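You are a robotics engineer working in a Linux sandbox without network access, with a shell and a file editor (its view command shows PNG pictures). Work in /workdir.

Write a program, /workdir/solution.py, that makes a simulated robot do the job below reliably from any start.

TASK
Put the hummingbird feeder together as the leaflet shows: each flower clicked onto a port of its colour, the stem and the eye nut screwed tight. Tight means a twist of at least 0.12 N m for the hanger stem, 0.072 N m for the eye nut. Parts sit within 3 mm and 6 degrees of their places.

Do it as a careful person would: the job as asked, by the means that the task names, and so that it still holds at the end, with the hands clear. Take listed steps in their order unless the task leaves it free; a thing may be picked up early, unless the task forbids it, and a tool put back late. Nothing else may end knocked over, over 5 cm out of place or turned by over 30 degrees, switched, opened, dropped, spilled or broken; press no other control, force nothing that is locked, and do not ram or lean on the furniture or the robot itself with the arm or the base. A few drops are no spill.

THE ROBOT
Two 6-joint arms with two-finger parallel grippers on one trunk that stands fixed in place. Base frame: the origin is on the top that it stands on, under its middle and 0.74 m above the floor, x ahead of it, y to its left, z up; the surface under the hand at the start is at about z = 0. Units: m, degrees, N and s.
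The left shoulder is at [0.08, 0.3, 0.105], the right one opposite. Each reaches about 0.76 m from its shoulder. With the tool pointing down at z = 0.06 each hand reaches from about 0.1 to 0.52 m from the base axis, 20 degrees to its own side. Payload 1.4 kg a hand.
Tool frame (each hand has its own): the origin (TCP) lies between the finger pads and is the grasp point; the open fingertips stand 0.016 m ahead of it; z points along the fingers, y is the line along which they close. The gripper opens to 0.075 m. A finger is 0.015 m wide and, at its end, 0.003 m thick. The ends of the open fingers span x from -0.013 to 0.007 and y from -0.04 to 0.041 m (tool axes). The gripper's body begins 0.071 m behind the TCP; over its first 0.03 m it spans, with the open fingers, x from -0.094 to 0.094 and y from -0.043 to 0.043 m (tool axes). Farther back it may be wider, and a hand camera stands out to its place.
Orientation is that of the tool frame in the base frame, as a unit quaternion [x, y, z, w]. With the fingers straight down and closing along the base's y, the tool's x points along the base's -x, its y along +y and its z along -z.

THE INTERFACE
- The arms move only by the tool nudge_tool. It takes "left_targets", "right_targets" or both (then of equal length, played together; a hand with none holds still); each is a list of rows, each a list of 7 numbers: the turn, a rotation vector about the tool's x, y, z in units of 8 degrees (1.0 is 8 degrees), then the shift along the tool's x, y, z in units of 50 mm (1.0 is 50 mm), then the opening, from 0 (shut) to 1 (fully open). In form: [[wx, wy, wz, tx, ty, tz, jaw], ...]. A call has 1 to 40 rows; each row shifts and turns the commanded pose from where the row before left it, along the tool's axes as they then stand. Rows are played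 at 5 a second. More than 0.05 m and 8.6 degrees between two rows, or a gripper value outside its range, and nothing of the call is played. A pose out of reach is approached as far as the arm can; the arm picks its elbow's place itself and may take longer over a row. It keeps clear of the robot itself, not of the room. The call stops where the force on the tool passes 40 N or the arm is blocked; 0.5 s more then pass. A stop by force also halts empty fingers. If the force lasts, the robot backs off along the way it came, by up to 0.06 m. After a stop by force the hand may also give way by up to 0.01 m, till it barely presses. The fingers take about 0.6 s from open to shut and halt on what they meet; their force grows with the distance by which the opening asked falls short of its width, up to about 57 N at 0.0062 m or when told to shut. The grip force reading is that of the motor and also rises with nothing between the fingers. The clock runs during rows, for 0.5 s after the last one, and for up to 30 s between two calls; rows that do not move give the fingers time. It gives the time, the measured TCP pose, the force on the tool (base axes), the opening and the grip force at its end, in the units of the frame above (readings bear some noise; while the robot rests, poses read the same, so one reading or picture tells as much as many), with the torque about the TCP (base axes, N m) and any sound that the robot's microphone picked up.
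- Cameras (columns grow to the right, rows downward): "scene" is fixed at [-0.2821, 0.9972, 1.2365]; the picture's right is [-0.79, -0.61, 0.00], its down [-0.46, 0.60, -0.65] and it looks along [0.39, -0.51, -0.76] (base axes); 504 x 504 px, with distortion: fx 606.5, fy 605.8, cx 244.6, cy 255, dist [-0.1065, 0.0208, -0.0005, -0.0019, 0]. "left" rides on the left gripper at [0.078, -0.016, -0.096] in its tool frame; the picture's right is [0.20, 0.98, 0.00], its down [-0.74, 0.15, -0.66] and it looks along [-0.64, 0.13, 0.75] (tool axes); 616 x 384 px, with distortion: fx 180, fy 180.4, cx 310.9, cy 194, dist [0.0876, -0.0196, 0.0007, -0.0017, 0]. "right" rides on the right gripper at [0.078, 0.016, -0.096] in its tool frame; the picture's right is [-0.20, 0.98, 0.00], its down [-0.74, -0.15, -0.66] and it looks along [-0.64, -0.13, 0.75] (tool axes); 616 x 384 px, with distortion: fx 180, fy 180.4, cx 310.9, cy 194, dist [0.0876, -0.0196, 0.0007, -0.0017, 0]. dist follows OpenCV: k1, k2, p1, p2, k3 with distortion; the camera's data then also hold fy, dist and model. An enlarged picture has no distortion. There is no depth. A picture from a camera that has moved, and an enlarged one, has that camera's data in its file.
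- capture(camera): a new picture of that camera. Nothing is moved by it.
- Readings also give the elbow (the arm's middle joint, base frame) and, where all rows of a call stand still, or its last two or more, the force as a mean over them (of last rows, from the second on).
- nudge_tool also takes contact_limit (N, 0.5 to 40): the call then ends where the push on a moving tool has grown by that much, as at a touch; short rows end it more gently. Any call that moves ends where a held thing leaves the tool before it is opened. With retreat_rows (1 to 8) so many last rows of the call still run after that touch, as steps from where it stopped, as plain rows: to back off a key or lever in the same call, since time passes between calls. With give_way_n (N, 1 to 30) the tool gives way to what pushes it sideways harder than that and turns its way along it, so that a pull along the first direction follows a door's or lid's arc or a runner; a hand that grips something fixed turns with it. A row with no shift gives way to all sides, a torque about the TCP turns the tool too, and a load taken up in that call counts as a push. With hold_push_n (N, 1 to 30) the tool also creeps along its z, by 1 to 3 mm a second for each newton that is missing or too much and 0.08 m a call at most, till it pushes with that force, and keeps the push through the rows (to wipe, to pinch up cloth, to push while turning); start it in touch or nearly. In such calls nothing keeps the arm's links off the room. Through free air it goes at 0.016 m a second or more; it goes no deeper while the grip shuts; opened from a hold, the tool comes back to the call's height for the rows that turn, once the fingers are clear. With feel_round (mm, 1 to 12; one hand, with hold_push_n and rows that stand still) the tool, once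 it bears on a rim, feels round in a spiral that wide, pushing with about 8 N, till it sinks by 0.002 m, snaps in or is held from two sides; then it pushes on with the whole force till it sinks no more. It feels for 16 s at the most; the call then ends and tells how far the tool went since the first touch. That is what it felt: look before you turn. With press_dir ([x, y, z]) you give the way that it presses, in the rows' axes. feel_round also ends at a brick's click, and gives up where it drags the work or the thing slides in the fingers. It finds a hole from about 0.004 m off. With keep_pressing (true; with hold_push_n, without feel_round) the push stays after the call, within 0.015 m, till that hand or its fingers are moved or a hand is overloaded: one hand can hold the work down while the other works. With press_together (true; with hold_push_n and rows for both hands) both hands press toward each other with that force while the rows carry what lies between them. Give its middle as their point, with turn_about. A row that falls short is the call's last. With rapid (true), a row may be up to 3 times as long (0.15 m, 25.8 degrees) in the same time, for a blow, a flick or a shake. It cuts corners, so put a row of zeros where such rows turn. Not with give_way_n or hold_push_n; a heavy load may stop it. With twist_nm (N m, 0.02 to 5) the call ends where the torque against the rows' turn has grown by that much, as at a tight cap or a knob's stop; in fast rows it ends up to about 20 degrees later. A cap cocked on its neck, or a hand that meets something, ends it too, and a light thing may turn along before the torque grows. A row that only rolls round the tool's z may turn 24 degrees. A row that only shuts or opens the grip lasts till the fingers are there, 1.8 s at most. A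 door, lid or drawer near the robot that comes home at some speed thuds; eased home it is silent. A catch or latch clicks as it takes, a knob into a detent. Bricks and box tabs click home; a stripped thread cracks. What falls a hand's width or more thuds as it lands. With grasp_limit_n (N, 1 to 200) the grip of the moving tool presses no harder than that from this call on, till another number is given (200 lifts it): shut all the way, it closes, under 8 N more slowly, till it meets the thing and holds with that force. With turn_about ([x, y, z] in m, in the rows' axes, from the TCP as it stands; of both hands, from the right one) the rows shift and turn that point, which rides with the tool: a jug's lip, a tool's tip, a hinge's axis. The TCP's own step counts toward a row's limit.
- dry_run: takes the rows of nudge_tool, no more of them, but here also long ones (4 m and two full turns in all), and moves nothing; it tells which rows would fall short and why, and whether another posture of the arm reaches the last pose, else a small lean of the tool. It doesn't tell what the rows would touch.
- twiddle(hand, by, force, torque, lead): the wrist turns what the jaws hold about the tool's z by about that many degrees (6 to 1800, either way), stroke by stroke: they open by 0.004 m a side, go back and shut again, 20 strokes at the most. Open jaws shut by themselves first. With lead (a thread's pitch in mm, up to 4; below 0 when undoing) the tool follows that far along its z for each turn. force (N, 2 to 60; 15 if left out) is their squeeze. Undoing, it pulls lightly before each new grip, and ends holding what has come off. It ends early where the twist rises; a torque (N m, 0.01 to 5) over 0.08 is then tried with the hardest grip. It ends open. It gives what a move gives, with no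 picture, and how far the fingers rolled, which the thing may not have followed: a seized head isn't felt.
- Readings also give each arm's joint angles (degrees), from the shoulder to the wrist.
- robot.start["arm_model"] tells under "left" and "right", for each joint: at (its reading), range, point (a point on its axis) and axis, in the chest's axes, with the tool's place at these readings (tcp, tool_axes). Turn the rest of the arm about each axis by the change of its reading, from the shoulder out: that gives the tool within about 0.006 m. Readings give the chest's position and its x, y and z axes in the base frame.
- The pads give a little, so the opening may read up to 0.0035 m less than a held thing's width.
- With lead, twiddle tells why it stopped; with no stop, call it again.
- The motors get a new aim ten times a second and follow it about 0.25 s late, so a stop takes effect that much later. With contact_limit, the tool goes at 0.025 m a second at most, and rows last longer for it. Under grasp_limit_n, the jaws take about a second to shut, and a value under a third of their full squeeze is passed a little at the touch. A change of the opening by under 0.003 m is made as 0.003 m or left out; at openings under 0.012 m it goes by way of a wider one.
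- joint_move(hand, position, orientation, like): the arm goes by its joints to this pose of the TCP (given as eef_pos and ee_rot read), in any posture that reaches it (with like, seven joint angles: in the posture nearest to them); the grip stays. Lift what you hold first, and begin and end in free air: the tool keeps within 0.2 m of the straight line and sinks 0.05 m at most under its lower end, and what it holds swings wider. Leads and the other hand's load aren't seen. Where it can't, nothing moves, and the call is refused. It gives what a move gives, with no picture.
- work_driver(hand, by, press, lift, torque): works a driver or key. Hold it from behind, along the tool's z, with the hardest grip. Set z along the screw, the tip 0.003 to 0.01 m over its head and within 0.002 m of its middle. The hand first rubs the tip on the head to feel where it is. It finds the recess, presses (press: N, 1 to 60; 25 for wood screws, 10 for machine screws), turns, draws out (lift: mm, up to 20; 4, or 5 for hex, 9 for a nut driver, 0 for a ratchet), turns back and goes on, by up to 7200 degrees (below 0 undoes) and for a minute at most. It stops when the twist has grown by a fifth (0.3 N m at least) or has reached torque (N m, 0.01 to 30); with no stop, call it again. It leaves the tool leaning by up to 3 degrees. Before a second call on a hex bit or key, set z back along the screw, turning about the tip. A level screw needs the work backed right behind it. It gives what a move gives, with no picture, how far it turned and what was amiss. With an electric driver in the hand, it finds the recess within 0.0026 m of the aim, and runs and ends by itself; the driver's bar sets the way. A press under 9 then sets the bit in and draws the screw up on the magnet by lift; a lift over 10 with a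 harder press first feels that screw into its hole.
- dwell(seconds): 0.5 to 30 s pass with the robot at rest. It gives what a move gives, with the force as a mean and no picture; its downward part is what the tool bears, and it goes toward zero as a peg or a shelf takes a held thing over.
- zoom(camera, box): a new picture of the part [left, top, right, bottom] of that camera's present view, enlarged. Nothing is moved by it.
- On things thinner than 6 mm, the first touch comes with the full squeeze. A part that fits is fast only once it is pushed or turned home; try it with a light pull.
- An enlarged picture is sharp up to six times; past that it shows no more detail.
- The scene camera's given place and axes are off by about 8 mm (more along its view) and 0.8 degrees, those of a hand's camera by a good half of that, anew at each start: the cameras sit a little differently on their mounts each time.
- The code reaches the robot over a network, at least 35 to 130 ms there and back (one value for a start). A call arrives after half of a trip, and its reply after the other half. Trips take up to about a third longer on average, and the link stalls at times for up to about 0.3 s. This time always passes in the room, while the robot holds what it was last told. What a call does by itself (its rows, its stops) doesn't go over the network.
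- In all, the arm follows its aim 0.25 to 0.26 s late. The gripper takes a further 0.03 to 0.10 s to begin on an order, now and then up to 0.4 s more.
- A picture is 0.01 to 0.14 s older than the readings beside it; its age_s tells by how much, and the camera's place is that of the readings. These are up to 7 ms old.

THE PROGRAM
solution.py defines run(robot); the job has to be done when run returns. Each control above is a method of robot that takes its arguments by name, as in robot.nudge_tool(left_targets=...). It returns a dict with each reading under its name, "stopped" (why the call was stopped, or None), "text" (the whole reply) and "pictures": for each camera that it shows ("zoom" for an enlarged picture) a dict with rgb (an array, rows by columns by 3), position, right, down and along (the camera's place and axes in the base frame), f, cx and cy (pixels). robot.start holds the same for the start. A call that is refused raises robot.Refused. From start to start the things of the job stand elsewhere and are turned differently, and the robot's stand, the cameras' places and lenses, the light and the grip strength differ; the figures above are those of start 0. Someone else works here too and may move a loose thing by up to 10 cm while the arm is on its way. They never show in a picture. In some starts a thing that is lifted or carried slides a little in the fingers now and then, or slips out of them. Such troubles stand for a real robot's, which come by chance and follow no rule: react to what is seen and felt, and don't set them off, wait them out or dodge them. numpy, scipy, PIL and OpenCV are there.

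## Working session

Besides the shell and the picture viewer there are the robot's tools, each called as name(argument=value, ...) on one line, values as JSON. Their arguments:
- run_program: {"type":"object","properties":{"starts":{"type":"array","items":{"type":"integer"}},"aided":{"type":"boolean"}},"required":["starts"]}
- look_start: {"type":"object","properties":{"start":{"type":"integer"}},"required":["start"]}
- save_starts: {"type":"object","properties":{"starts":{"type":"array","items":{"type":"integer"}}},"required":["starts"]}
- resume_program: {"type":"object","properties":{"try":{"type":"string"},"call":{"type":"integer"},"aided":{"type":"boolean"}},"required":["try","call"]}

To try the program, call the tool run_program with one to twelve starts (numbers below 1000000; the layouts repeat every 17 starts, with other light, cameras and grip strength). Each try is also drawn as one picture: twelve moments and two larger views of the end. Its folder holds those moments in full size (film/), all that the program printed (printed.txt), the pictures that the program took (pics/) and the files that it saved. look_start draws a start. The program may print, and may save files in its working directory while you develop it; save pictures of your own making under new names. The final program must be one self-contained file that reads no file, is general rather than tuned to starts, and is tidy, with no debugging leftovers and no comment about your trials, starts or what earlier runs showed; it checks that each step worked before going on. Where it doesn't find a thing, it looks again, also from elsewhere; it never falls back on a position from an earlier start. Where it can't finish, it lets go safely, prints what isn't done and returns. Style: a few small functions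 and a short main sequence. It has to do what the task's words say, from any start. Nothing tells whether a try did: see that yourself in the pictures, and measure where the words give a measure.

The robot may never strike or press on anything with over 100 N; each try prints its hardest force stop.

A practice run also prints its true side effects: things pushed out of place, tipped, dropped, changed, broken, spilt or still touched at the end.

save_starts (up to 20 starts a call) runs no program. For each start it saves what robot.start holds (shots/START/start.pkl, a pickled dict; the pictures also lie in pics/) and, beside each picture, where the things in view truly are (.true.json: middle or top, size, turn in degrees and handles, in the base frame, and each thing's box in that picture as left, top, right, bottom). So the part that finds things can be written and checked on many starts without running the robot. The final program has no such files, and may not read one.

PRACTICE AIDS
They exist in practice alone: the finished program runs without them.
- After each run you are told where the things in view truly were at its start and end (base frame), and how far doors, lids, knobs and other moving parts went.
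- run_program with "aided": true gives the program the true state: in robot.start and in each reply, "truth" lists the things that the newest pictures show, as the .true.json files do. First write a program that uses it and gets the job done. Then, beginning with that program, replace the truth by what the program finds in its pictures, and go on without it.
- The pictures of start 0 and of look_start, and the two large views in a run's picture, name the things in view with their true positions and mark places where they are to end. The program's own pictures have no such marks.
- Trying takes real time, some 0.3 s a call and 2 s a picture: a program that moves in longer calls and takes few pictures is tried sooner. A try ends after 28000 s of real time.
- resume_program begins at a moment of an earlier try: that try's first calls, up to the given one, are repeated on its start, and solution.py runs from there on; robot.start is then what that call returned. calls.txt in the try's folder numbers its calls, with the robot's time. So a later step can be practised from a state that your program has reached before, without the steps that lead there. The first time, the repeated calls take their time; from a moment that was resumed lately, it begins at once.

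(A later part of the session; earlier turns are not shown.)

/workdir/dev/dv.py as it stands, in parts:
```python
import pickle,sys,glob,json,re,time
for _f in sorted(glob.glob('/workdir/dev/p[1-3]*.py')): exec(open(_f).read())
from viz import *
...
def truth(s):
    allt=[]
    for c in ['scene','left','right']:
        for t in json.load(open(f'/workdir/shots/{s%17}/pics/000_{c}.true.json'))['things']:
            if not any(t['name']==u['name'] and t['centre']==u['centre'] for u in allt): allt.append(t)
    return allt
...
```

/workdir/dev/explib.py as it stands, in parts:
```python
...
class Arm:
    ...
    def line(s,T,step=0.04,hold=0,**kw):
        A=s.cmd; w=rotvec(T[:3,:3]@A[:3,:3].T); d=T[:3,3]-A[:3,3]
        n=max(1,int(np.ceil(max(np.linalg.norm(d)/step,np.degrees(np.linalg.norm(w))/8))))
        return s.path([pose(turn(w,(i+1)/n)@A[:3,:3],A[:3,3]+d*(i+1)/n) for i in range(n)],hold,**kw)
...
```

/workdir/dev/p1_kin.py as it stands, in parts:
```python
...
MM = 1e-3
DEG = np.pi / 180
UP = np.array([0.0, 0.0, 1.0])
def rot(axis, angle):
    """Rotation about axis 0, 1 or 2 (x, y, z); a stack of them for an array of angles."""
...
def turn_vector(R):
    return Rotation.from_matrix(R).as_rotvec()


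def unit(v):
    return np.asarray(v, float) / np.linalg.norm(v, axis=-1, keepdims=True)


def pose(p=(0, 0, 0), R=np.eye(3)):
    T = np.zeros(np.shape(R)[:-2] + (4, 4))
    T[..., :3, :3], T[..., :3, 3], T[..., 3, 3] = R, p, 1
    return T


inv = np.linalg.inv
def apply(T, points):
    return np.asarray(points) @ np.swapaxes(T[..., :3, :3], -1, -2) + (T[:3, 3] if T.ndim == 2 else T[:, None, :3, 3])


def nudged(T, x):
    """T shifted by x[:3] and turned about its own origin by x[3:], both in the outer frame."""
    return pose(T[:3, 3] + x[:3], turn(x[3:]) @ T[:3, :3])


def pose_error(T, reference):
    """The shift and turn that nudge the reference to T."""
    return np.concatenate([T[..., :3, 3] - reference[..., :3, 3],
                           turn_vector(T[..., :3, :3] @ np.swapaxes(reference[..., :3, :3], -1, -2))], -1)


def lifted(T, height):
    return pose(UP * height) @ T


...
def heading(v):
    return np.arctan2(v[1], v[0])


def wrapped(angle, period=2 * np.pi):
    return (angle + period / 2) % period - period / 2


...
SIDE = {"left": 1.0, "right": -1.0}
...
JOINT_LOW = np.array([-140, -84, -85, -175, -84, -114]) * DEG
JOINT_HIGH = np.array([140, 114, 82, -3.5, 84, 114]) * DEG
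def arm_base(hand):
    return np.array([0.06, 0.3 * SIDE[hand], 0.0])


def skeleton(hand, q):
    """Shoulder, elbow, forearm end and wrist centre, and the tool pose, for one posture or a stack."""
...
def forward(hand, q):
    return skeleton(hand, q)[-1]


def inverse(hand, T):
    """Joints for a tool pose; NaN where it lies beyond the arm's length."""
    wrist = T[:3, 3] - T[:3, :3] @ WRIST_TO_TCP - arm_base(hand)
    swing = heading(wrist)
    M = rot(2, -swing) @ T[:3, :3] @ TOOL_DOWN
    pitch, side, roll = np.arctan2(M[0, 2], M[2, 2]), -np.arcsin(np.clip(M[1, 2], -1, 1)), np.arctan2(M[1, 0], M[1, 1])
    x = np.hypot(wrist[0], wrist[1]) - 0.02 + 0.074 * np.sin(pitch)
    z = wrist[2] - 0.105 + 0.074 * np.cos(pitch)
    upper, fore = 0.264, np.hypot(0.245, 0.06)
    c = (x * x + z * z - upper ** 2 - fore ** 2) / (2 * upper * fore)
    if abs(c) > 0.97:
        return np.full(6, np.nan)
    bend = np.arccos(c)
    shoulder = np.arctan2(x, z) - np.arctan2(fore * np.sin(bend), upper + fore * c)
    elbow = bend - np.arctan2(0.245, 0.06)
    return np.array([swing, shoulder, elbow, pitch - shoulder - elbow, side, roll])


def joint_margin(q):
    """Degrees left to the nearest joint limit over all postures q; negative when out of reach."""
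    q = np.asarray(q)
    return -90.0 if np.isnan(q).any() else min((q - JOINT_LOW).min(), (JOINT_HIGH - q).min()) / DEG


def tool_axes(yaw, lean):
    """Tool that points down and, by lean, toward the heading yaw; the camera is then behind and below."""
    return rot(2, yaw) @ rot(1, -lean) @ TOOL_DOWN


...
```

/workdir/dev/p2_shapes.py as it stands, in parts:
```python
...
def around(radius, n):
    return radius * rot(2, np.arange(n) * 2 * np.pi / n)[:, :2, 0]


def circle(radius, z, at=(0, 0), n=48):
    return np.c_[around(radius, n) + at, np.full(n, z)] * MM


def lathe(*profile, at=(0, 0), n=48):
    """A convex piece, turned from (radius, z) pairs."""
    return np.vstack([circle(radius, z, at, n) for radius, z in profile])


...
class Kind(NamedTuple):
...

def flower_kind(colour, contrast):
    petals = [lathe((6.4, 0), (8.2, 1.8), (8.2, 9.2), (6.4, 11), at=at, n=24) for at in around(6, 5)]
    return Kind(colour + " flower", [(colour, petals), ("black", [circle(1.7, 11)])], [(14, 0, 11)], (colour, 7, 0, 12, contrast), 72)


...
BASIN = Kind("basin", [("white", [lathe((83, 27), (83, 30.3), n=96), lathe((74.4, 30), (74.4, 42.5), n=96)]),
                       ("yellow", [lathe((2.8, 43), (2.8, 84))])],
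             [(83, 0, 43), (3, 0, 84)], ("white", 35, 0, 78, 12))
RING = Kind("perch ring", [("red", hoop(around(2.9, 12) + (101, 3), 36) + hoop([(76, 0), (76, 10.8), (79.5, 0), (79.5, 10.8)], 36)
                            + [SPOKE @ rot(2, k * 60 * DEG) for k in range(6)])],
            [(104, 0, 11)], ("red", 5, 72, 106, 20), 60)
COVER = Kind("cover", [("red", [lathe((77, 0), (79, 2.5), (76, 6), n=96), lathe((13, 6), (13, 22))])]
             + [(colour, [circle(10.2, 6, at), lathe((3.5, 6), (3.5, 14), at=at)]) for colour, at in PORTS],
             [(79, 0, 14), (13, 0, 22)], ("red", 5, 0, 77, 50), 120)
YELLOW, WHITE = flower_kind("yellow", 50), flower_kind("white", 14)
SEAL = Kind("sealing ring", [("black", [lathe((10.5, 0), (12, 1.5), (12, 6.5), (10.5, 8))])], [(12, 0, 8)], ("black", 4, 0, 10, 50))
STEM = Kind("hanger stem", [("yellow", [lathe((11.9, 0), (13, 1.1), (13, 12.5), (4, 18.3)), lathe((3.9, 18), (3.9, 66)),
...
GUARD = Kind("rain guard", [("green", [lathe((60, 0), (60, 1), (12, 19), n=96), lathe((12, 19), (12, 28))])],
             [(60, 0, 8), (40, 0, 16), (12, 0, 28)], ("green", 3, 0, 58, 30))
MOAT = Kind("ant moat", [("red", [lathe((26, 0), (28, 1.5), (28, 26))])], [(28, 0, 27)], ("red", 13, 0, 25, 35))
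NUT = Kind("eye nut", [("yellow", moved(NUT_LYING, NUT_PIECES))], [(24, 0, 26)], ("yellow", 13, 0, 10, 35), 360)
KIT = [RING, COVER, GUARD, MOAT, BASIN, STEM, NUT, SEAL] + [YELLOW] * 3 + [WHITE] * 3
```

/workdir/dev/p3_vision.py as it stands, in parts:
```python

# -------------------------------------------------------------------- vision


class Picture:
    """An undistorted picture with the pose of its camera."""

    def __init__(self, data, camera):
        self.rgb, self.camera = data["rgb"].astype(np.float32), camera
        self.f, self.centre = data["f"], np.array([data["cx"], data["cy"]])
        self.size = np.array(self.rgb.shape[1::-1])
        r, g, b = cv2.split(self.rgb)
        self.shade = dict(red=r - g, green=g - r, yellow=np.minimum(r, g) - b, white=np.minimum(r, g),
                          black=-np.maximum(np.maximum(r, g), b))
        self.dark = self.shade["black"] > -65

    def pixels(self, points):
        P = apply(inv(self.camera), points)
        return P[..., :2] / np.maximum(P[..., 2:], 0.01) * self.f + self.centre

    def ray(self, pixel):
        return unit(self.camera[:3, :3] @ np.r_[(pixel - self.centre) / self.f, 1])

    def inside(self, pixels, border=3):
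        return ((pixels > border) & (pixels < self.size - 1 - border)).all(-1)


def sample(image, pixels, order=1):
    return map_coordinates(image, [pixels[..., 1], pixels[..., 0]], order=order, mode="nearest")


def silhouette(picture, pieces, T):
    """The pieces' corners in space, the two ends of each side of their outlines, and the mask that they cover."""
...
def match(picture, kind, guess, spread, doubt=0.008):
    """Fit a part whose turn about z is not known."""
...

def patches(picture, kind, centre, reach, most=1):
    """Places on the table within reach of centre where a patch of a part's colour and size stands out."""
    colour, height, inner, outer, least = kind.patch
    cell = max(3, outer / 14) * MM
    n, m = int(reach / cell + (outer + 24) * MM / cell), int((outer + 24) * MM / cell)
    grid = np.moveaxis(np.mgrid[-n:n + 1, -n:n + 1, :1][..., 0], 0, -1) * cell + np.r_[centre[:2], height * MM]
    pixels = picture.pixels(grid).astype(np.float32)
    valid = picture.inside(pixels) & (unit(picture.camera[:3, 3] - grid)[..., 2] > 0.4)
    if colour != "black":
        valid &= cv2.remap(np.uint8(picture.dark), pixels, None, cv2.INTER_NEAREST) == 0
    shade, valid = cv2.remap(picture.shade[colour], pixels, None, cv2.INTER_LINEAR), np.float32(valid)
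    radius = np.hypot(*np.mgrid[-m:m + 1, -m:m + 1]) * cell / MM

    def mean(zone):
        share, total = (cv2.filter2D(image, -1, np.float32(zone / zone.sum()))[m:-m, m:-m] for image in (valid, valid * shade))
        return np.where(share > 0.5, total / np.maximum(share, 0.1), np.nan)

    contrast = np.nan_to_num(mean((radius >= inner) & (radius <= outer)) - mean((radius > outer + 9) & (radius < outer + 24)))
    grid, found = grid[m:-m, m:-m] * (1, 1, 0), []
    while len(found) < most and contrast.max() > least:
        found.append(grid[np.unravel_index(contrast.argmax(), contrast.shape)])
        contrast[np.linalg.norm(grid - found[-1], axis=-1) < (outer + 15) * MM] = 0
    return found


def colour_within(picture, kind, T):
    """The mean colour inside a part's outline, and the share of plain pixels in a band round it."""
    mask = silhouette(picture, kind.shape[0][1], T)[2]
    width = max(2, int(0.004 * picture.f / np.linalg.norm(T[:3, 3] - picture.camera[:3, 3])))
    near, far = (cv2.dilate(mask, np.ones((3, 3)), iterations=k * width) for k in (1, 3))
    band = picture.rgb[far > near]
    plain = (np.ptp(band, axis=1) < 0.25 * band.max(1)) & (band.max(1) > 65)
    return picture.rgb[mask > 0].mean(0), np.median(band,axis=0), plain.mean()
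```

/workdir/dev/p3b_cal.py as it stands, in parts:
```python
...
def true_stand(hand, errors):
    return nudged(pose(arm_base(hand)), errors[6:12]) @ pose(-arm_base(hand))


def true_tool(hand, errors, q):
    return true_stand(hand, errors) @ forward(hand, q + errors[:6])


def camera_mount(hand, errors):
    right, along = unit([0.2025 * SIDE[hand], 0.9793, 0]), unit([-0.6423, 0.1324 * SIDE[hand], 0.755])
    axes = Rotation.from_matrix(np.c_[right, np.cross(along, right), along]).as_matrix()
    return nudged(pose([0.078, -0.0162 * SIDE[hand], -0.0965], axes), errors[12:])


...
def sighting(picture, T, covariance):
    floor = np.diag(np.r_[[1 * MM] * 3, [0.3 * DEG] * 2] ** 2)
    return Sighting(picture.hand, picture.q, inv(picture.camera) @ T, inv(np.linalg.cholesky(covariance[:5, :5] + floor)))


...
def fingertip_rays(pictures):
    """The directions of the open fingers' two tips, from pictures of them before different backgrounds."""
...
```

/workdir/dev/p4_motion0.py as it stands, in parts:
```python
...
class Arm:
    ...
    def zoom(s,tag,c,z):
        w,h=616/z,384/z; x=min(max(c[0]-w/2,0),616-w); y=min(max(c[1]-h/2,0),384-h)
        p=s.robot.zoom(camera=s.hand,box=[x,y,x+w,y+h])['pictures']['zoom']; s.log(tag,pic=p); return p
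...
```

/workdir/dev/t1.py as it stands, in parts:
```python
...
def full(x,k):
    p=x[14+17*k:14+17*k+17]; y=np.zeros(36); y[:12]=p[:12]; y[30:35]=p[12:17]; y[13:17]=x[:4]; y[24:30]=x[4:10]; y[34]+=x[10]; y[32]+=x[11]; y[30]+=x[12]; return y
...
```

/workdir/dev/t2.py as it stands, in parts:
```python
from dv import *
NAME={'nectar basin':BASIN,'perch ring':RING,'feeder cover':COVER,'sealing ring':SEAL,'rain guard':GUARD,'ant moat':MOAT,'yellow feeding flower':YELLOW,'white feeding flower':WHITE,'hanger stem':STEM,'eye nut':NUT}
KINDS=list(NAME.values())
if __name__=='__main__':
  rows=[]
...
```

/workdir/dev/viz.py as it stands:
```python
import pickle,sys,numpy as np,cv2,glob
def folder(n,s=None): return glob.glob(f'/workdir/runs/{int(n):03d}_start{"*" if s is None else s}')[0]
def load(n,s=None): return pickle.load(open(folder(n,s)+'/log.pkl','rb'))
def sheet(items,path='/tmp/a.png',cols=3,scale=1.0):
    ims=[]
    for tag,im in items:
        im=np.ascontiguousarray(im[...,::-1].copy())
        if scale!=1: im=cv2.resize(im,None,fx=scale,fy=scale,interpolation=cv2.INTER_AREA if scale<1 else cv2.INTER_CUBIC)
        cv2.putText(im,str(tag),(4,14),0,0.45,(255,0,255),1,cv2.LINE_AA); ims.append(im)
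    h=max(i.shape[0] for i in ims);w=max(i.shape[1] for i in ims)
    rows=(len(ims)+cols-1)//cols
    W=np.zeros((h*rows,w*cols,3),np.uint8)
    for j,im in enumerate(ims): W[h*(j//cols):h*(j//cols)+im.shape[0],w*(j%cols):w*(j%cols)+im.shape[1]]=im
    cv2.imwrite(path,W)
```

```bash
cd /workdir/dev; mv p4_motion0.py old_motion0.py; python3 - <<'E'
s=open('p2_shapes.py').read()
s=s.replace('''def flower_kind(colour, contrast):
    petals = [lathe((6.4, 0), (8.2, 1.8), (8.2, 9.2), (6.4, 11), at=at, n=24) for at in around(6, 5)]
    return Kind(colour + " flower", [(colour, petals), ("black", [circle(1.7, 11)])], [(14, 0, 11)], (colour, 7, 0, 12, contrast), 72)
''','''def flower_shape(colour, bottom=0):
    petals = [lathe((6.4, bottom), (8.2, bottom + 1.8), (8.2, 9.2), (6.4, 11), at=at, n=24) for at in around(6, 5)]
    return [(colour, petals), ("black", [circle(1.7, 11)])]
''').replace('''YELLOW, WHITE = flower_kind("yellow", 50), flower_kind("white", 14)
''','''YELLOW = Kind("yellow flower", flower_shape("yellow"), [(14, 0, 11)], ("yellow", 7, 0, 12, 50), 72)
WHITE = Kind("white flower", flower_shape("white", bottom=4), [(14, 0, 11)], ("white", 9, 0, 11, 8), 72)  # its foot lies in shade
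''').replace('("white", 35, 0, 78, 12)','("white", 35, 0, 78, 4)')
open('p2_shapes.py','w').write(s)
s=open('p3_vision.py').read()
s=s.replace('''    """An undistorted picture with the pose of its camera."""

    def __init__(self, data, camera):
        self.rgb, self.camera = data["rgb"].astype(np.float32), camera
''','''    """An undistorted picture with the pose of its camera, and the arm and posture it was taken from."""

    def __init__(self, data, camera, hand=None, q=None):
        self.rgb, self.camera, self.hand, self.q = data["rgb"].astype(np.float32), camera, hand, q
''')
s=s[:s.index('def colour_within')]+'''def stands_alone(picture, kind, T):
    """Whether what was fitted has the part's hue and lies on a plain surface."""
    mask = silhouette(picture, kind.shape[0][1], T)[2]
    width = max(2, int(0.004 * picture.f / np.linalg.norm(T[:3, 3] - picture.camera[:3, 3])))
    near, far = (cv2.dilate(mask, np.ones((3, 3)), iterations=k * width) for k in (1, 3))
    band = picture.rgb[(far > near) & ~picture.dark]
    if len(band) < 10 or not mask.any():
        return False
    plain = np.ptp(band, axis=1) < 0.25 * band.max(1)
    if plain.mean() < 0.5:
        return False
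    r, g, b = np.median(picture.rgb[(mask > 0) & (~picture.dark | (kind is SEAL))], axis=0) / np.median(band[plain], axis=0)
    return {"yellow": 0.86 < g / r < 1.05 if kind is YELLOW else 0.65 < g / r < 0.89, "red": g < 0.6 * r, "green": g > 1.3 * r,
            "white": min(r, g, b) > 0.85, "black": max(r, g, b) < 0.5}[kind.patch[0]]


def detect(picture, kind, centre, reach, most, spread=ON_TABLE):
    """Pose, covariance and score of each likely part of a kind within reach of centre."""
    fits = [match(picture, kind, pose(place), spread) for place in patches(picture, kind, centre, reach, most)]
    return [(T, covariance, score) for T, covariance, score in fits
            if score > 0.55 and abs(T[2, 3]) < 3 * spread[2] and stands_alone(picture, kind, T)]


LEAFLET_SLOPE = np.arctan2(0.143, 0.265)
LEAFLET_PRINT = {"red": [(150, 58), (150, 128), (50, 120), (-52, 35), (-52, 120), (-150, 120), (-52, 232), (-150, 218), (48, 27)],
                 "green": [(150, 24), (-50, 65), (-148, 155), (-138, 52), (-165, 52)]}


def find_leaflet(pictures):
    """The pose of the middle of the leaflet's front edge, from the red and green of its drawings."""
    tries = np.mgrid[0.34:0.7:0.015, -0.5:0.7:0.012, -0.35:0.36:0.07].reshape(3, -1).T
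    for finer in (0.3, 0.1, 0):
        poses, score = pose(tries * (1, 1, 0), rot(2, tries[:, 2])), 0
        for colour, marks in LEAFLET_PRINT.items():
            points = apply(poses, np.insert(marks, 0, 0, axis=1) * MM @ rot(1, LEAFLET_SLOPE).T)
            for picture in pictures:
                pixels = picture.pixels(points)
                score = score + (np.clip(sample(picture.shade[colour], pixels, 0), 0, 50) * picture.inside(pixels)).sum(1)
        tries = tries[np.argmax(score)] + np.mgrid[-5:6, -5:6, -5:6].reshape(3, -1).T * finer * np.array([0.015, 0.012, 0.07])
    return poses[np.argmax(score)]
'''
s=s.replace('''class Picture:''','''# How far a part may be from where it is expected: shift and turn along x, y and z.
ROUGHLY = (0.02, 0.02, 0.015, 0.06, 0.06, 0.5)
ON_TABLE = (0.02, 0.02, 0.003, 0.015, 0.015, 0.5)


class Picture:''').replace('# -------------------------------------------------------------------- vision\n\n\n','# -------------------------------------------------------------------- vision\n\n')
open('p3_vision.py','w').write(s)
E
cat > p4_motion.py <<'E'


# -------------------------------------------------------------------- motion

FRICTION = np.array([0.28, 0.95, 0.85, 0.8, 0.58, 0.75]) * DEG  # how far each joint trails its aim
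FULL_OPENING = 0.075


class Failed(Exception):
    """A step did not work out."""


class Arm:
    """One arm: its readings, corrected by its calibration, and its moves by postures."""

    def __init__(self, robot, hand):
        self.robot, self.hand, self.errors = robot, hand, USUAL_ERRORS
        self.read(robot.start)
        self.aim, self.way, self.opening = self.q, np.zeros(6), FULL_OPENING
        self.held, self.grip = None, None  # the part in the fingers, and its pose in the tool's frame

    def read(self, reply):
        self.reply, self.width = reply, reply[self.hand + "_width"]
        axes = Rotation.from_quat(reply[self.hand + "_ee_rot"]).as_matrix()
        self.q = inverse(self.hand, pose(reply[self.hand + "_eef_pos"], axes), stretch=1)

    def tool(self, q=None):
        return true_tool(self.hand, self.errors, self.q if q is None else q)

    def camera(self, q=None):
        return self.tool(q) @ camera_mount(self.hand, self.errors)

    def joints(self, T):
        return inverse(self.hand, inv(true_stand(self.hand, self.errors)) @ T) - self.errors[:6]

    def rows(self, postures):
        """Rows that lead each joint by as much as it trails."""
        rest, rows = self.q, []
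        for q in postures:
            moving = abs(q - rest) > 0.1 * DEG
            self.way, rest = np.where(moving, np.sign(q - rest), self.way), np.where(moving, q, rest)
            aim = np.where(moving, q + FRICTION * self.way, self.aim)
            step, self.aim = inv(forward(self.hand, self.aim)) @ forward(self.hand, aim), aim
            rows.append(np.r_[turn_vector(step[:3, :3]) / (8 * DEG), step[:3, 3] / 0.05, self.opening / FULL_OPENING].tolist())
        return rows

    def photo(self, target=None, size=0.0):
        """A picture of the whole view, or one enlarged to show size metres round the target."""
        centre, half = np.array([308.0, 192.0]), np.array([308.0, 192.0])
        if target is not None:
            P = apply(inv(self.camera()), target)
            half = half * np.clip(size * 185 / P[2] * np.linalg.norm(P) / P[2] / 192, 1 / 5, 1)
            centre = np.clip(centre + 185 * P[:2] / P[2], half, 2 * centre - half)
        data = self.robot.zoom(camera=self.hand, box=np.r_[centre - half, centre + half].tolist())["pictures"]["zoom"]
        return Picture(data, self.camera(), self.hand, self.q)


def play(moves, **options):
    """Run postures, given as lists of one length by arm, and note where the arms got to."""
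    robot = next(iter(moves)).robot
    reply = robot.nudge_tool(**{arm.hand + "_targets": arm.rows(postures) for arm, postures in moves.items()}, **options)
    for arm in moves:
        before = arm.q
        arm.read(reply)
        slid = (arm.q - before) * arm.way > 1.5 * DEG
        cut_short = reply["stopped"] or "out of reach" in reply["text"]
        arm.aim = np.where(slid | bool(cut_short), arm.q + FRICTION * arm.way, arm.aim)
    return reply


def paced(hand, corners, speed):
    """Postures at one row's distance along straight lines between joint postures, slowing toward the end."""
    path = np.vstack([np.linspace(a, b, 12) for a, b in zip(corners, corners[1:])])
    T = forward(hand, path)
    steps = pose_error(T[1:], T[:-1])
    rows = np.maximum(np.linalg.norm(steps[:, :3], axis=1) / 0.05, np.linalg.norm(steps[:, 3:], axis=1) / (11 * DEG)) / speed
    run = np.r_[0, np.cumsum(rows + 1e-9)]
    left = np.r_[0, 0.15, 0.5, np.arange(1.1, run[-1], 1)]
    return np.array([np.interp(run[-1] - left[left < run[-1]][::-1], run, joint) for joint in path.T]).T


def sweep(routes, speed=1.0):
    """Move arms together through their routes' postures."""
    paths = {arm: paced(arm.hand, [arm.q, *route], speed) for arm, route in routes.items()}
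    n = max(map(len, paths.values())) + 1
    for first in range(0, n, 40):
        rows = np.arange(first, min(first + 40, n))
        reply = play({arm: path[np.minimum(rows, len(path) - 1)] for arm, path in paths.items()}, rapid=True)
        if reply["stopped"]:
            break
    return reply


def between(A, B, n):
    """n poses on the straight way from A to B."""
    return [nudged(A, pose_error(B, A) * k / n) for k in range(1, n + 1)]


def slide(arm, T, speed=0.3):
    """Move the tool along a straight line."""
    route = [arm.joints(P) for P in between(arm.tool(), T, 4)]
    if joint_margin(route) < -2.5:
        raise Failed("out of the %s arm's reach" % arm.hand)
    return sweep({arm: route}, speed)


def set_jaws(arm, opening, **options):
    arm.opening = min(opening, FULL_OPENING)
    return play({arm: [arm.q]}, **options)


# ----------------------------------------------------------------- clearance


def hand_spheres(hand, opening):
    """Spheres (x, y, z, radius) in the tool's frame that enclose the hand; the two fingertips come first."""
    y = opening / 2 / MM
    finger = [(0, y + 2, 11, 5), (-3, y + 4, -4, 10), (-8, y + 8, -25, 15), (-10, y + 12, -52, 19), (-40, y + 12, -54, 19),
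              (-75, y + 10, -66, 16), (-44, 30, -82, 33)]
    body = [(-44, 0, -120, 35), (-44, 0, -170, 55), (40, -8 * SIDE[hand], -110, 13), (85, -17 * SIDE[hand], -104, 22)]
    return np.array([(a, side * b, c, r) for a, b, c, r in finger for side in (1, -1)] + body) * MM


def arm_spheres(arm, q, opening, carried=()):
    """Centres and radii of spheres round the hand, what it carries and the forearm, for a stack of postures."""
    _, elbow, knuckle, wrist, _ = skeleton(arm.hand, q)
    spheres = np.vstack([hand_spheres(arm.hand, opening), *carried])
    links = [elbow + (knuckle - elbow) * share for share in np.linspace(0, 1, 5)] + [wrist]
    return np.hstack([apply(arm.tool(q), spheres[:, :3]), np.stack(links, 1)]), np.r_[spheres[:, 3], [0.045] * len(links)]


def part_spheres(kind, grip):
    rims = [circle(radius, z, n=6 + int(radius / 5)) for radius, *ends in kind.body for z in ends]
    return [np.insert(apply(grip, rim), 3, 0, axis=1) for rim in rims]


def gap_to_rod(points, a, b, radius):
    share = np.clip(((points - a) * (b - a)).sum(-1) / ((b - a) ** 2).sum(-1), 0, 1)
    return np.linalg.norm(points - a - share[..., None] * (b - a), axis=-1) - radius


def clearance(scene, arm, q, opening, carried=(), ignore=()):
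    """For each posture, the least gap to the things, the robot itself and, but for the fingers' ends, the table."""
    q = np.atleast_2d(q)
    points, radii = arm_spheres(arm, q, opening, carried)
    shoulder, elbow = (joint[:, None] for joint in skeleton(arm.hand, q)[:2])
    gaps = [gap_to_rod(points, np.zeros(3), np.array([-0.17, 0, 0.56]), 0.06), points[..., 2] + 0.02 * (radii < 0.012)]
    own = np.minimum(gap_to_rod(points, arm_base(arm.hand), shoulder, 0.06), gap_to_rod(points, shoulder, elbow, 0.045))
    gaps.append(np.where(np.arange(len(radii)) < len(radii) - 6, own, 1))
    other = scene.other(arm)
    centres, sizes = arm_spheres(other, other.q[None], other.opening)
    gaps.append((np.linalg.norm(points[:, :, None] - centres[0, 6:], axis=-1) - sizes[6:]).min(-1) - 0.02)
    other_shoulder, other_elbow = skeleton(other.hand, other.q)[:2]
    gaps += [gap_to_rod(points, arm_base(other.hand), other_shoulder, 0.07), gap_to_rod(points, other_shoulder, other_elbow, 0.06)]
    x, y, z = np.moveaxis(apply(inv(scene.leaflet), points), -1, 0)
    gaps.append(np.max([z * np.sin(LEAFLET_SLOPE) - x * np.cos(LEAFLET_SLOPE), abs(y) - 0.215, z - 0.27, x - 0.2], axis=0))
    for part in scene.parts:
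        if part not in ignore and part is not arm.held:
            x, y, z = np.moveaxis(points - part.pose[:3, 3], -1, 0)
            for radius, bottom, top in np.array(part.kind.body) * MM:
                gaps.append(np.hypot(np.maximum(np.hypot(x, y) - radius, 0), np.maximum(np.maximum(bottom - z, z - top), 0)))
    return (np.min(gaps, axis=0) - radii).min(1)


def travel(scene, arm, goal, speed=1.0):
    """Go to a posture by the shortest of many routes that keeps well clear of everything."""
    carried = part_spheres(arm.held.kind, arm.grip) if arm.held else ()
    ends = clearance(scene, arm, [arm.q, goal], arm.opening, carried)

    def shortfall(route):
        path = paced(arm.hand, [arm.q, *route], 0.4)
        tips = arm.tool(path)[:, :3, 3]
        wanted = np.min([ends[k] - 0.002 + 0.25 * np.linalg.norm(tips - arm.tool(q)[:3, 3], axis=1) for k, q in enumerate((arm.q, goal))], axis=0)
        return (np.minimum(wanted, 0.025) - clearance(scene, arm, path, arm.opening, carried)).max(initial=0)

    random, routes = np.random.default_rng(0), [[goal]]
    for size in np.linspace(0.03, 1, 150):
        rise = size * (np.array([0, -25, -12, 10, 0, 0]) + random.normal(size=(2, 6)) * (12, 15, 15, 20, 8, 30)) * DEG
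        share = np.sort(random.random(2) * 2 - 0.5).clip(0, 1)[:, None]
        routes.append([*np.clip(arm.q + (goal - arm.q) * share + rise, JOINT_LOW, JOINT_HIGH), goal])
    best = np.inf, None
    for route in routes:
        best = min(best, (shortfall(route), route), key=lambda entry: entry[0])
        if best[0] <= 0:
            break
    if best[0] > 0.015:
        raise Failed("no free way for the %s arm" % arm.hand)
    return sweep({arm: best[1]}, speed)
E
sed -i 's/^def inverse(hand, T):/def inverse(hand, T, stretch=0.97):/; s/    if abs(c) > 0.97:/    if abs(c) > stretch:/' p1_kin.py
cat > p5_scene.py <<'E'


# --------------------------------------------------------------------- scene


class Part:
    def __init__(self, kind, T):
        self.kind, self.pose, self.mounted = kind, T, False

    @property
    def place(self):
        return self.pose[:3, 3]


def apart(a, b):
    return np.linalg.norm(np.asarray(a)[:2] - np.asarray(b)[:2])


def look_out(azimuth, roll=0):
    """A posture high over the table with the tool pointing down."""
    return np.array([azimuth, 0, 0, -6, 0, roll]) * DEG


class Scene:
    """The two arms and what they have seen."""

    def __init__(self, robot):
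        self.robot, self.parts, self.leaflet = robot, [], None
        self.left, self.right = self.arms = Arm(robot, "left"), Arm(robot, "right")

    def other(self, arm):
        return self.right if arm is self.left else self.left

    def of(self, kind):
        return [part for part in self.parts if part.kind is kind]

    def calibrate(self, groups, tips, pictures):
        errors, places = calibrate([group for group in groups if group], tips)
        for arm in self.arms:
            arm.errors = errors[arm.hand]
            for picture in pictures:
                if picture.hand == arm.hand:
                    picture.camera = arm.camera(picture.q)
        return places

    def has_room_for(self, kind, place, among):
        """Whether a part could lie there: not in the robot's feet, behind the leaflet's front or within a known part."""
        x, y, _ = apply(inv(self.leaflet), place)
        in_foot = abs(place[0] - 0.06) < 0.04 and abs(abs(place[1]) - 0.3) < 0.105 or apart(place, (0, 0)) < 0.06
        return not (in_foot or (x > -0.005 and abs(y) < 0.215)
                    or any(apart(place, part.place) < 0.85 * MM * (part.kind.body[0][0] + kind.body[0][0]) for part in among))


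def gather(scene, pictures, kinds, known=()):
    """The best supported part, with its sightings, for each of the kinds that can be found in the pictures."""
    clusters = []
    for kind in {kind.name: kind for kind in kinds}.values():
        small = kind.body[0][0] < 25
        for picture in pictures:
            for T, covariance, score in detect(picture, kind, picture.camera[:3, 3], 0.55, 6 if small else 3):
                entry = T, sighting(picture, T, covariance), (score - 0.5) / np.linalg.norm(T[:3, 3] - picture.camera[:3, 3])
                near = [seen for other, seen in clusters if other is kind and apart(seen[0][0][:3, 3], T[:3, 3]) < 0.018]
                if near:
                    near[0].append(entry)
                else:
                    clusters.append((kind, [entry]))
    found, wanted = {}, [kind.name for kind in kinds]
    for kind, seen in sorted(clusters, key=lambda c: (c[0].body[0][0] < 25, -sum(entry[2] for entry in c[1]))):
        T = max(seen, key=lambda entry: entry[2])[0]
        if kind.name in wanted and scene.has_room_for(kind, T[:3, 3], [*known, *found]):
            wanted.remove(kind.name)
            found[Part(kind, pose(T[:3, 3] * (1, 1, 0), rot(2, heading(T[:, 0]))))] = [entry[1] for entry in seen]
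    return found


def look_round(scene, azimuths, pictures, tips):
    rolls = [-90, 0, 90]
    for pair in azimuths:
        for roll in rolls:
            sweep({arm: [look_out(azimuth, roll)] for arm, azimuth in zip(scene.arms, pair)}, 1.2)
            for arm in scene.arms:
                pictures.append(arm.photo())
                if roll == 0:
                    tips[arm.hand].append(arm.photo(apply(arm.tool(), FINGERTIPS.mean(0)), 0.035))
        rolls.reverse()


def survey(scene):
    """Look over the table with both hands, calibrate the arms on what they see, and note where everything lies."""
    sweep({arm: [arm.joints(pose(lifted(arm.tool(), 0.055)[:3, 3], tool_axes(0, 9 * DEG))), look_out(0)] for arm in scene.arms})
    pictures, tips = [], {"left": [], "right": []}
    for azimuths in ([(-55, -55), (0, 0), (55, 55)], [(100, 28), (28, -28), (-28, -100)]):
        look_round(scene, azimuths, pictures, tips)
        rays = {hand: fingertip_rays(tips[hand]) for hand in tips}
        scene.calibrate([[sighting(picture, T, covariance) for picture in pictures
                          for T, covariance, score in detect(picture, kind, picture.camera[:3, 3], 0.5, 2, ROUGHLY) if score > 0.75]
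                         for kind in (RING, COVER, GUARD, MOAT, BASIN)], rays, pictures)
        scene.leaflet = find_leaflet(pictures)
        found = gather(scene, pictures, KIT)
        for part, place in zip(found, scene.calibrate(found.values(), rays, pictures)):
            part.pose[:2, 3] = place
        scene.parts = list(found)
        if len(found) == len(KIT):
            return
    raise Failed("not all parts were found")
E
sed -i "s#p\[1-3\]\*.py#p[1-8]*.py#" dv.py
cat > t8.py <<'E'
from t2 import *
class Fake:
    def __init__(s,L): s.start=L[0]['r']
for s in map(int,sys.argv[2:]):
    tr=truth(s); t0=time.time(); L=load(sys.argv[1],s); scene=Scene(Fake(L))
    def sweep(*a,**k): pass
    def look_round(scene,az,pictures,tips):
        if pictures: raise Failed('again')
        for e in L:
            if 'pic' in e and abs(e['q'][0])<80*DEG:
                arm=scene.left if e['hand']=='left' else scene.right; arm.read(e['r']); p=Picture(e['pic'],arm.camera(),arm.hand,arm.q)
                (tips[arm.hand] if e['tag']=='tips' else pictures).append(p)
    try: survey(scene)
    except Failed as e: print('FAILED',e)
    D=[]
    for p in scene.parts:
        c=apply(p.pose,[.0145,0,0]) if p.kind is NUT else p.place
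        cand=[t for t in tr if NAME.get(t['name']) is p.kind]
        t=min(cand,key=lambda t:apart(t['centre'],c)) if cand else None
        D.append((c[:2]-t['centre'][:2])*1e3 if t else [np.nan]*2)
        if t and p.kind.period in(60,120,360): print(p.kind.name,'yaw',round(wrapped(heading(p.pose[:,0])/DEG-t['yaw'],p.kind.period)),end='; ')
    D=np.array(D); m=np.nanmedian(D,0); t=[t for t in tr if t['name']=='leaflet'][0]
    print('\n',s,'t %.0f'%(time.time()-t0),len(D),'mean',m,' '.join('%s:%.0f'%(p.kind.name[:4],np.linalg.norm(d-m)) for p,d in zip(scene.parts,D)),'leaf',(apply(scene.leaflet,[.0965,0,0])[:2]-t['centre'][:2])*1e3-m,round(heading(scene.leaflet[:,0])/DEG-t['yaw']-90))
E
export OMP_NUM_THREADS=1 OPENBLAS_NUM_THREADS=1; python3 t8.py 8 0 1 3 & python3 t8.py 8 4 6 7 > /tmp/o2; wait; cat /tmp/o2
```

```text
Traceback (most recent call last):
  File "/workdir/dev/t8.py", line 13, in <module>
    try: survey(scene)
         ~~~~~~^^^^^^^
  File "<string>", line 90, in survey
  File "<string>", line 88, in sweep
  File "<string>", line 61, in play
AttributeError: 'Fake' object has no attribute 'nudge_tool'
Traceback (most recent call last):
  File "/workdir/dev/t8.py", line 13, in <module>
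    try: survey(scene)
         ~~~~~~^^^^^^^
  File "<string>", line 90, in survey
  File "<string>", line 88, in sweep
  File "<string>", line 61, in play
AttributeError: 'Fake' object has no attribute 'nudge_tool'
```

```bash
cd /workdir/dev; sed -i 's/^from t2 import \*/from t2 import *\nimport dv/; s/^    try: survey(scene)/    dv.sweep,dv.look_round=sweep,look_round\n    try: survey(scene)/' t8.py
export OMP_NUM_THREADS=1 OPENBLAS_NUM_THREADS=1; python3 t8.py 8 0 1 3 & python3 t8.py 8 4 6 7 > /tmp/o2; wait; cat /tmp/o2
```

```text
cover yaw 30; perch ring yaw 29; eye nut yaw -91; 
 0 t 18 14 mean [ 1.14 -3.13] cove:2 ant :1 rain:0 basi:2 perc:2 yell:4 yell:3 hang:3 yell:4 eye :2 whit:2 seal:3 whit:313 whit:11 leaf [-2.1   1.37] 1
FAILED again
perch ring yaw 30; cover yaw 30; eye nut yaw -90; 
 1 t 18 12 mean [ 3.49 -4.59] rain:0 perc:3 cove:2 ant :4 seal:4 hang:6 eye :4 yell:2 yell:2 yell:5 whit:3 whit:8 leaf [0.79 2.66] 0
cover yaw 30; perch ring yaw -30; eye nut yaw -90; 
 3 t 19 14 mean [ 7.52 -8.04] cove:3 perc:4 rain:1 basi:2 ant :1 seal:3 hang:4 eye :4 yell:4 yell:1 yell:2 whit:5 whit:6 whit:196 leaf [-5.05  5.75] 2
FAILED again
cover yaw 30; perch ring yaw 30; eye nut yaw -90; 
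 4 t 17 13 mean [-7.58 -1.4 ] rain:0 cove:1 perc:1 ant :1 basi:1 seal:1 hang:2 yell:1 yell:2 yell:2 eye :1 whit:6 whit:986 leaf [-5.48  1.98] 1
perch ring yaw 30; cover yaw 29; eye nut yaw -90; 
 6 t 18 14 mean [ 2.36 -0.69] rain:1 perc:2 cove:1 ant :4 basi:2 seal:nan hang:3 yell:2 eye :3 yell:4 yell:4 whit:6 whit:401 whit:725 leaf [-1.6   1.64] 2
perch ring yaw -29; cover yaw 30; eye nut yaw -90; 
 7 t 18 14 mean [-3.63 -0.3 ] perc:1 cove:0 rain:1 ant :2 basi:1 seal:2 hang:2 eye :2 yell:1 yell:1 yell:1 whit:3 whit:1 whit:9 leaf [-2.14  6.78] 2
```

```bash
cd /workdir/dev; cat > t9.py <<'E'
from t2 import *
import dv,os
class Fake:
    def __init__(s,L): s.start=L[0]['r']
def scene_of(n,s):
    L=load(n,s); scene=Scene(Fake(L)); P=[]
    def look_round(scene,az,pictures,tips):
        if pictures: raise Failed('again')
        for e in L:
            if 'pic' in e and abs(e['q'][0])<80*DEG:
                arm=scene.left if e['hand']=='left' else scene.right; arm.read(e['r']); p=Picture(e['pic'],arm.camera(),arm.hand,arm.q)
                (tips[arm.hand] if e['tag']=='tips' else pictures).append(p)
        P.extend(pictures)
    dv.sweep,dv.look_round=(lambda *a,**k:0),look_round
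    f=f'/tmp/sc{n}_{s}.pkl'
    if os.path.exists(f):
        cams,off=pickle.load(open(f,'rb')); look_round(scene,0,[],{'left':[],'right':[]})
        for p,c in zip(P,cams): p.camera=c
    else:
        try: survey(scene)
        except Failed: pass
        off=scene.of(COVER)[0].place[:2]-[t for t in truth(s) if t['name']=='feeder cover'][0]['centre'][:2]
        pickle.dump(([p.camera for p in P],off),open(f,'wb'))
    return P,off
if __name__=='__main__':
  out=[]
  for s in map(int,sys.argv[1:]):
    P,off=scene_of(8,s)
    for nm,kind in (('white feeding flower',WHITE),('nectar basin',BASIN)):
      PA=[patches(p,kind,p.camera[:3,3],.55,30) for p in P]
      for t in truth(s):
        if t['name']!=nm: continue
        c=np.r_[t['centre'][:2]+off,0]; txt=''
        for p,pa in zip(P,PA):
            if p.inside(p.pixels(c),10) and not sample(p.dark,p.pixels(c)[None],0)[0] and apart(c,p.camera[:3,3])<.45:
                k=[i for i,x in enumerate(pa) if apart(x,c)<(.012 if kind is WHITE else .03)]
                T,cov,sc=match(p,kind,pose(pa[k[0]] if k else c),ON_TABLE)
                txt+=' | %s %.2f z%.0f d%.0f %s'%(k[0] if k else '-',sc,T[2,3]*1e3,apart(T[:3,3],c)*1e3,'' if stands_alone(p,kind,T) else 'NA')
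        print(s,nm[:6],c[:2],txt)
E
python3 t9.py 0 1 3 & python3 t9.py 4 6 7 > /tmp/o2; wait; cat /tmp/o2
```

```text
0 white  [ 0.04 -0.12]  | 9 0.86 z-1 d4  | 7 0.64 z2 d6  | 3 0.76 z-2 d11  | 15 0.85 z-1 d5  | 10 0.95 z10 d7 
0 white  [0.15 0.14]  | 7 0.86 z2 d5  | 4 0.98 z11 d4  | 6 0.85 z3 d2  | 6 0.47 z4 d4  | 3 0.82 z-2 d3  | 2 0.77 z4 d8  | 12 0.86 z-0 d7  | 7 0.76 z0 d6 
0 white  [0.07 0.1 ]  | 8 0.88 z-0 d3  | 13 0.56 z1 d5  | 2 0.76 z-0 d1  | 13 0.80 z-1 d7  | 6 0.84 z1 d4 
0 nectar [0.29 0.19]  | 1 0.91 z1 d4  | 0 0.92 z-0 d5  | 1 0.88 z1 d3  | 0 0.94 z0 d4  | - 0.94 z-1 d2  | 8 0.92 z1 d2 
1 white  [ 0.34 -0.65]  | - 0.76 z2 d2  | - 0.88 z-1 d7  | 22 0.77 z2 d1  | 14 0.66 z-1 d6 
1 white  [ 0.41 -0.65]  | 11 0.67 z0 d4  | - 0.46 z-4 d14  | 23 0.89 z7 d4  | 19 0.76 z-2 d9 
1 white  [ 0.14 -0.34]  | 25 0.39 z-0 d2  | 5 0.79 z-1 d2  | 2 0.77 z-0 d1  | 7 0.86 z8 d7  | 5 0.51 z-1 d2  | 10 0.87 z-2 d5 
1 nectar [ 0.26 -0.19]  | - 0.81 z-1 d3  | - 0.49 z1 d3  | - 0.74 z0 d2  | 11 0.92 z2 d4  | - 0.82 z2 d4  | 5 0.87 z2 d5  | 9 0.92 z1 d5  | 15 0.82 z1 d4 
3 white  [ 0.25 -0.7 ]  | 6 0.85 z7 d6  | 7 0.72 z-1 d6  | 8 0.81 z-0 d3 
3 white  [ 0.5 -0.6]  | 5 0.70 z-0 d9  | 5 0.74 z-0 d8 
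3 white  [ 0.2  -0.65]  | 7 0.87 z3 d4  | 6 0.71 z-1 d4  | 6 0.82 z-0 d3 
3 nectar [ 0.37 -0.16]  | 2 0.93 z1 d2  | 1 0.86 z-1 d4  | 0 0.93 z-0 d2  | 0 0.72 z-5 d1  | 2 0.92 z2 d3  | 5 0.90 z-1 d2  | 0 0.91 z1 d3  | 2 0.94 z-0 d2 
4 white  [ 0.1  -0.59]  | 11 0.91 z3 d4  | 14 0.88 z-2 d4 
4 white  [ 0.03 -0.44]  | 12 0.82 z8 d5  | 7 0.61 z-1 d3  | 13 0.74 z-2 d4 
4 white  [ 0.44 -0.67]  | 10 0.76 z0 d4 
4 nectar [ 0.27 -0.22]  | - 0.72 z2 d1  | - 0.38 z2 d1  | 0 0.21 z-0 d17  | 2 0.93 z-0 d1  | 3 0.83 z-13 d10  | 3 0.87 z0 d1  | 3 0.91 z-2 d2  | - 0.78 z-1 d1 
6 white  [ 0.36 -0.42]  | 8 0.78 z1 d3  | - 0.45 z-0 d3  | 27 0.88 z-1 d3  | - 0.72 z-1 d4  | - 1.00 z7 d2 
6 white  [ 0.43 -0.43]  | - 0.78 z-0 d7  | 22 0.77 z1 d2  | 23 0.89 z-0 d3  | - 0.83 z-0 d5  | - 0.88 z5 d3 
6 white  [ 0.44 -0.09]  | - 0.63 z-1 d4  | - 0.79 z-1 d4  | - 0.56 z2 d5  | - 0.76 z5 d10  | - 0.61 z-1 d6  | - 0.88 z-0 d4  | 14 0.68 z1 d4  | 5 0.76 z1 d5 
6 nectar [ 0.25 -0.11]  | - 0.48 z0 d2  | 10 0.92 z2 d3  | - 0.39 z1 d2 NA | 12 0.88 z1 d3  | 10 0.93 z1 d3  | 20 0.77 z0 d3 
7 white  [ 0.12 -0.39]  | 6 0.43 z1 d1  | 6 0.80 z-1 d3  | 1 0.88 z-1 d5  | 6 0.87 z-1 d4 
7 white  [ 0.56 -0.23]  | 15 0.91 z11 d7  | 6 0.63 z-3 d11  | 15 0.82 z0 d3  | 15 0.67 z0 d5 
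7 white  [ 0.4  -0.46]  | 10 0.57 z1 d2  | 5 0.71 z2 d1  | 6 0.62 z2 d2  | 25 0.87 z-1 d5 
7 nectar [ 0.17 -0.11]  | 1 0.92 z-2 d2  | 2 0.08 z-1 d26  | 13 0.94 z-2 d0  | - 0.80 z1 d2  | 3 0.89 z1 d1  | 7 0.88 z0 d0  | 10 0.93 z-0 d2 
```

```bash
cd /workdir/dev; python3 - <<'E'
s=open('p3_vision.py').read()
a=s.index('def patches('); b=s.index('def stands_alone')
s=s[:a]+'''def patch_votes(picture, kind, grid, cell):
    """For each cell of a grid on the table, how clearly a patch like the part stands out there from plain surroundings."""
    colour, height, inner, outer, least = kind.patch
    points = grid + UP * height * MM
    pixels = picture.pixels(points).astype(np.float32)
    valid = picture.inside(pixels) & (unit(picture.camera[:3, 3] - points)[..., 2] > 0.4)
    if colour != "black":
        valid &= cv2.remap(np.uint8(picture.dark), pixels, None, cv2.INTER_NEAREST) == 0
    shade, valid = cv2.remap(picture.shade[colour], pixels, None, cv2.INTER_LINEAR), np.float32(valid)
    n = int((outer + 20) * MM / cell)
    radius = np.hypot(*np.mgrid[-n:n + 1, -n:n + 1]) * cell / MM

    def means(zone, *images):
        share, *sums = (cv2.filter2D(valid * image, -1, np.float32(zone / zone.sum())) for image in (1, *images))
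        return [np.where(share > 0.5, total / np.maximum(share, 0.1), np.nan) for total in sums]

    around_it, square = means((radius > outer + 7) & (radius < outer + 20), shade, shade ** 2)
    contrast = means((radius >= inner) & (radius <= outer), shade)[0] - around_it
    return np.nan_to_num(contrast / (abs(contrast) + least + 2 * np.sqrt(abs(square - around_it ** 2))) - 0.15)


def patches(pictures, kind, centre, reach, most):
    """The places within reach of centre where the pictures best agree on a patch like the part."""
    outer = kind.patch[3] * MM
    cell = max(0.003, outer / 14)
    margin = int((outer + 0.02) / cell)
    x, y = (np.arange(-n, n + 1) * cell for n in np.int32(np.full(2, reach) / cell) + margin)
    grid = np.dstack(np.meshgrid(centre[0] + x, centre[1] + y, 0))
    inner = np.s_[margin:-margin, margin:-margin]
    votes, grid, found = sum(patch_votes(picture, kind, grid, cell) for picture in pictures)[inner], grid[inner], []
    while len(found) < most and votes.max() > 0:
        found.append(grid[np.unravel_index(votes.argmax(), votes.shape)])
        votes[np.linalg.norm(grid - found[-1], axis=-1) < outer + 0.015] = 0
    return found


'''+s[b:]
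s=s.replace("patches(picture, kind, centre, reach, most)]","patches([picture], kind, centre, reach, most)]")
open('p3_vision.py','w').write(s)
E
cat > t10.py <<'E'
from t9 import *
for s in map(int,sys.argv[1:]):
    P,off=scene_of(8,s); t0=time.time(); txt=''
    for nm,kind in NAME.items():
        pa=patches(P,kind,(.3,0),(.45,.88),30); txt+=' '+nm.replace('feeding','').replace(' ','')[:7]+':'
        for t in truth(s):
            if t['name']!=nm: continue
            c=np.r_[t['centre'][:2]+off,0]; k=[i for i,x in enumerate(pa) if apart(x,c)<.022]
            txt+='%s(%.0f)'%(k[0],apart(pa[k[0]],c)*1e3) if k else '-'
    print(s,'%.0f'%(time.time()-t0),txt)
E
python3 t10.py 0 1 3 & python3 t10.py 4 6 7 > /tmp/o2; wait; cat /tmp/o2
```

```text
0 14  nectarb:0(5) perchri:1(4) feederc:0(3) sealing:- raingua:0(1) antmoat:0(4) yellowf:5(7)3(1)2(2) whitefl:11(4)5(3)10(4) hangers:6(5) eyenut:7(5)
1 11  nectarb:0(6) perchri:0(5) feederc:0(5) sealing:0(8) raingua:0(1) antmoat:1(2) yellowf:1(1)0(2)7(6) whitefl:5(3)7(5)0(1) hangers:1(6) eyenut:0(21)
3 14  nectarb:0(4) perchri:0(2) feederc:0(2) sealing:0(4) raingua:0(9) antmoat:2(11) yellowf:4(3)3(2)7(2) whitefl:7(3)17(6)6(1) hangers:1(6) eyenut:3(9)
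4 14  nectarb:0(3) perchri:0(1) feederc:0(2) sealing:0(3) raingua:0(5) antmoat:1(3) yellowf:2(1)3(1)1(0) whitefl:7(1)13(1)12(3) hangers:0(4) eyenut:7(12)
6 12  nectarb:1(8) perchri:0(4) feederc:0(4) sealing: raingua:0(4) antmoat:0(1) yellowf:3(2)4(1)0(2) whitefl:7(2)6(1)0(4) hangers:7(4) eyenut:7(10)
7 11  nectarb:0(1) perchri:0(2) feederc:0(2) sealing:0(2) raingua:0(2) antmoat:0(4) yellowf:6(1)4(1)2(2) whitefl:9(2)3(5)7(3) hangers:5(3) eyenut:5(9)
```

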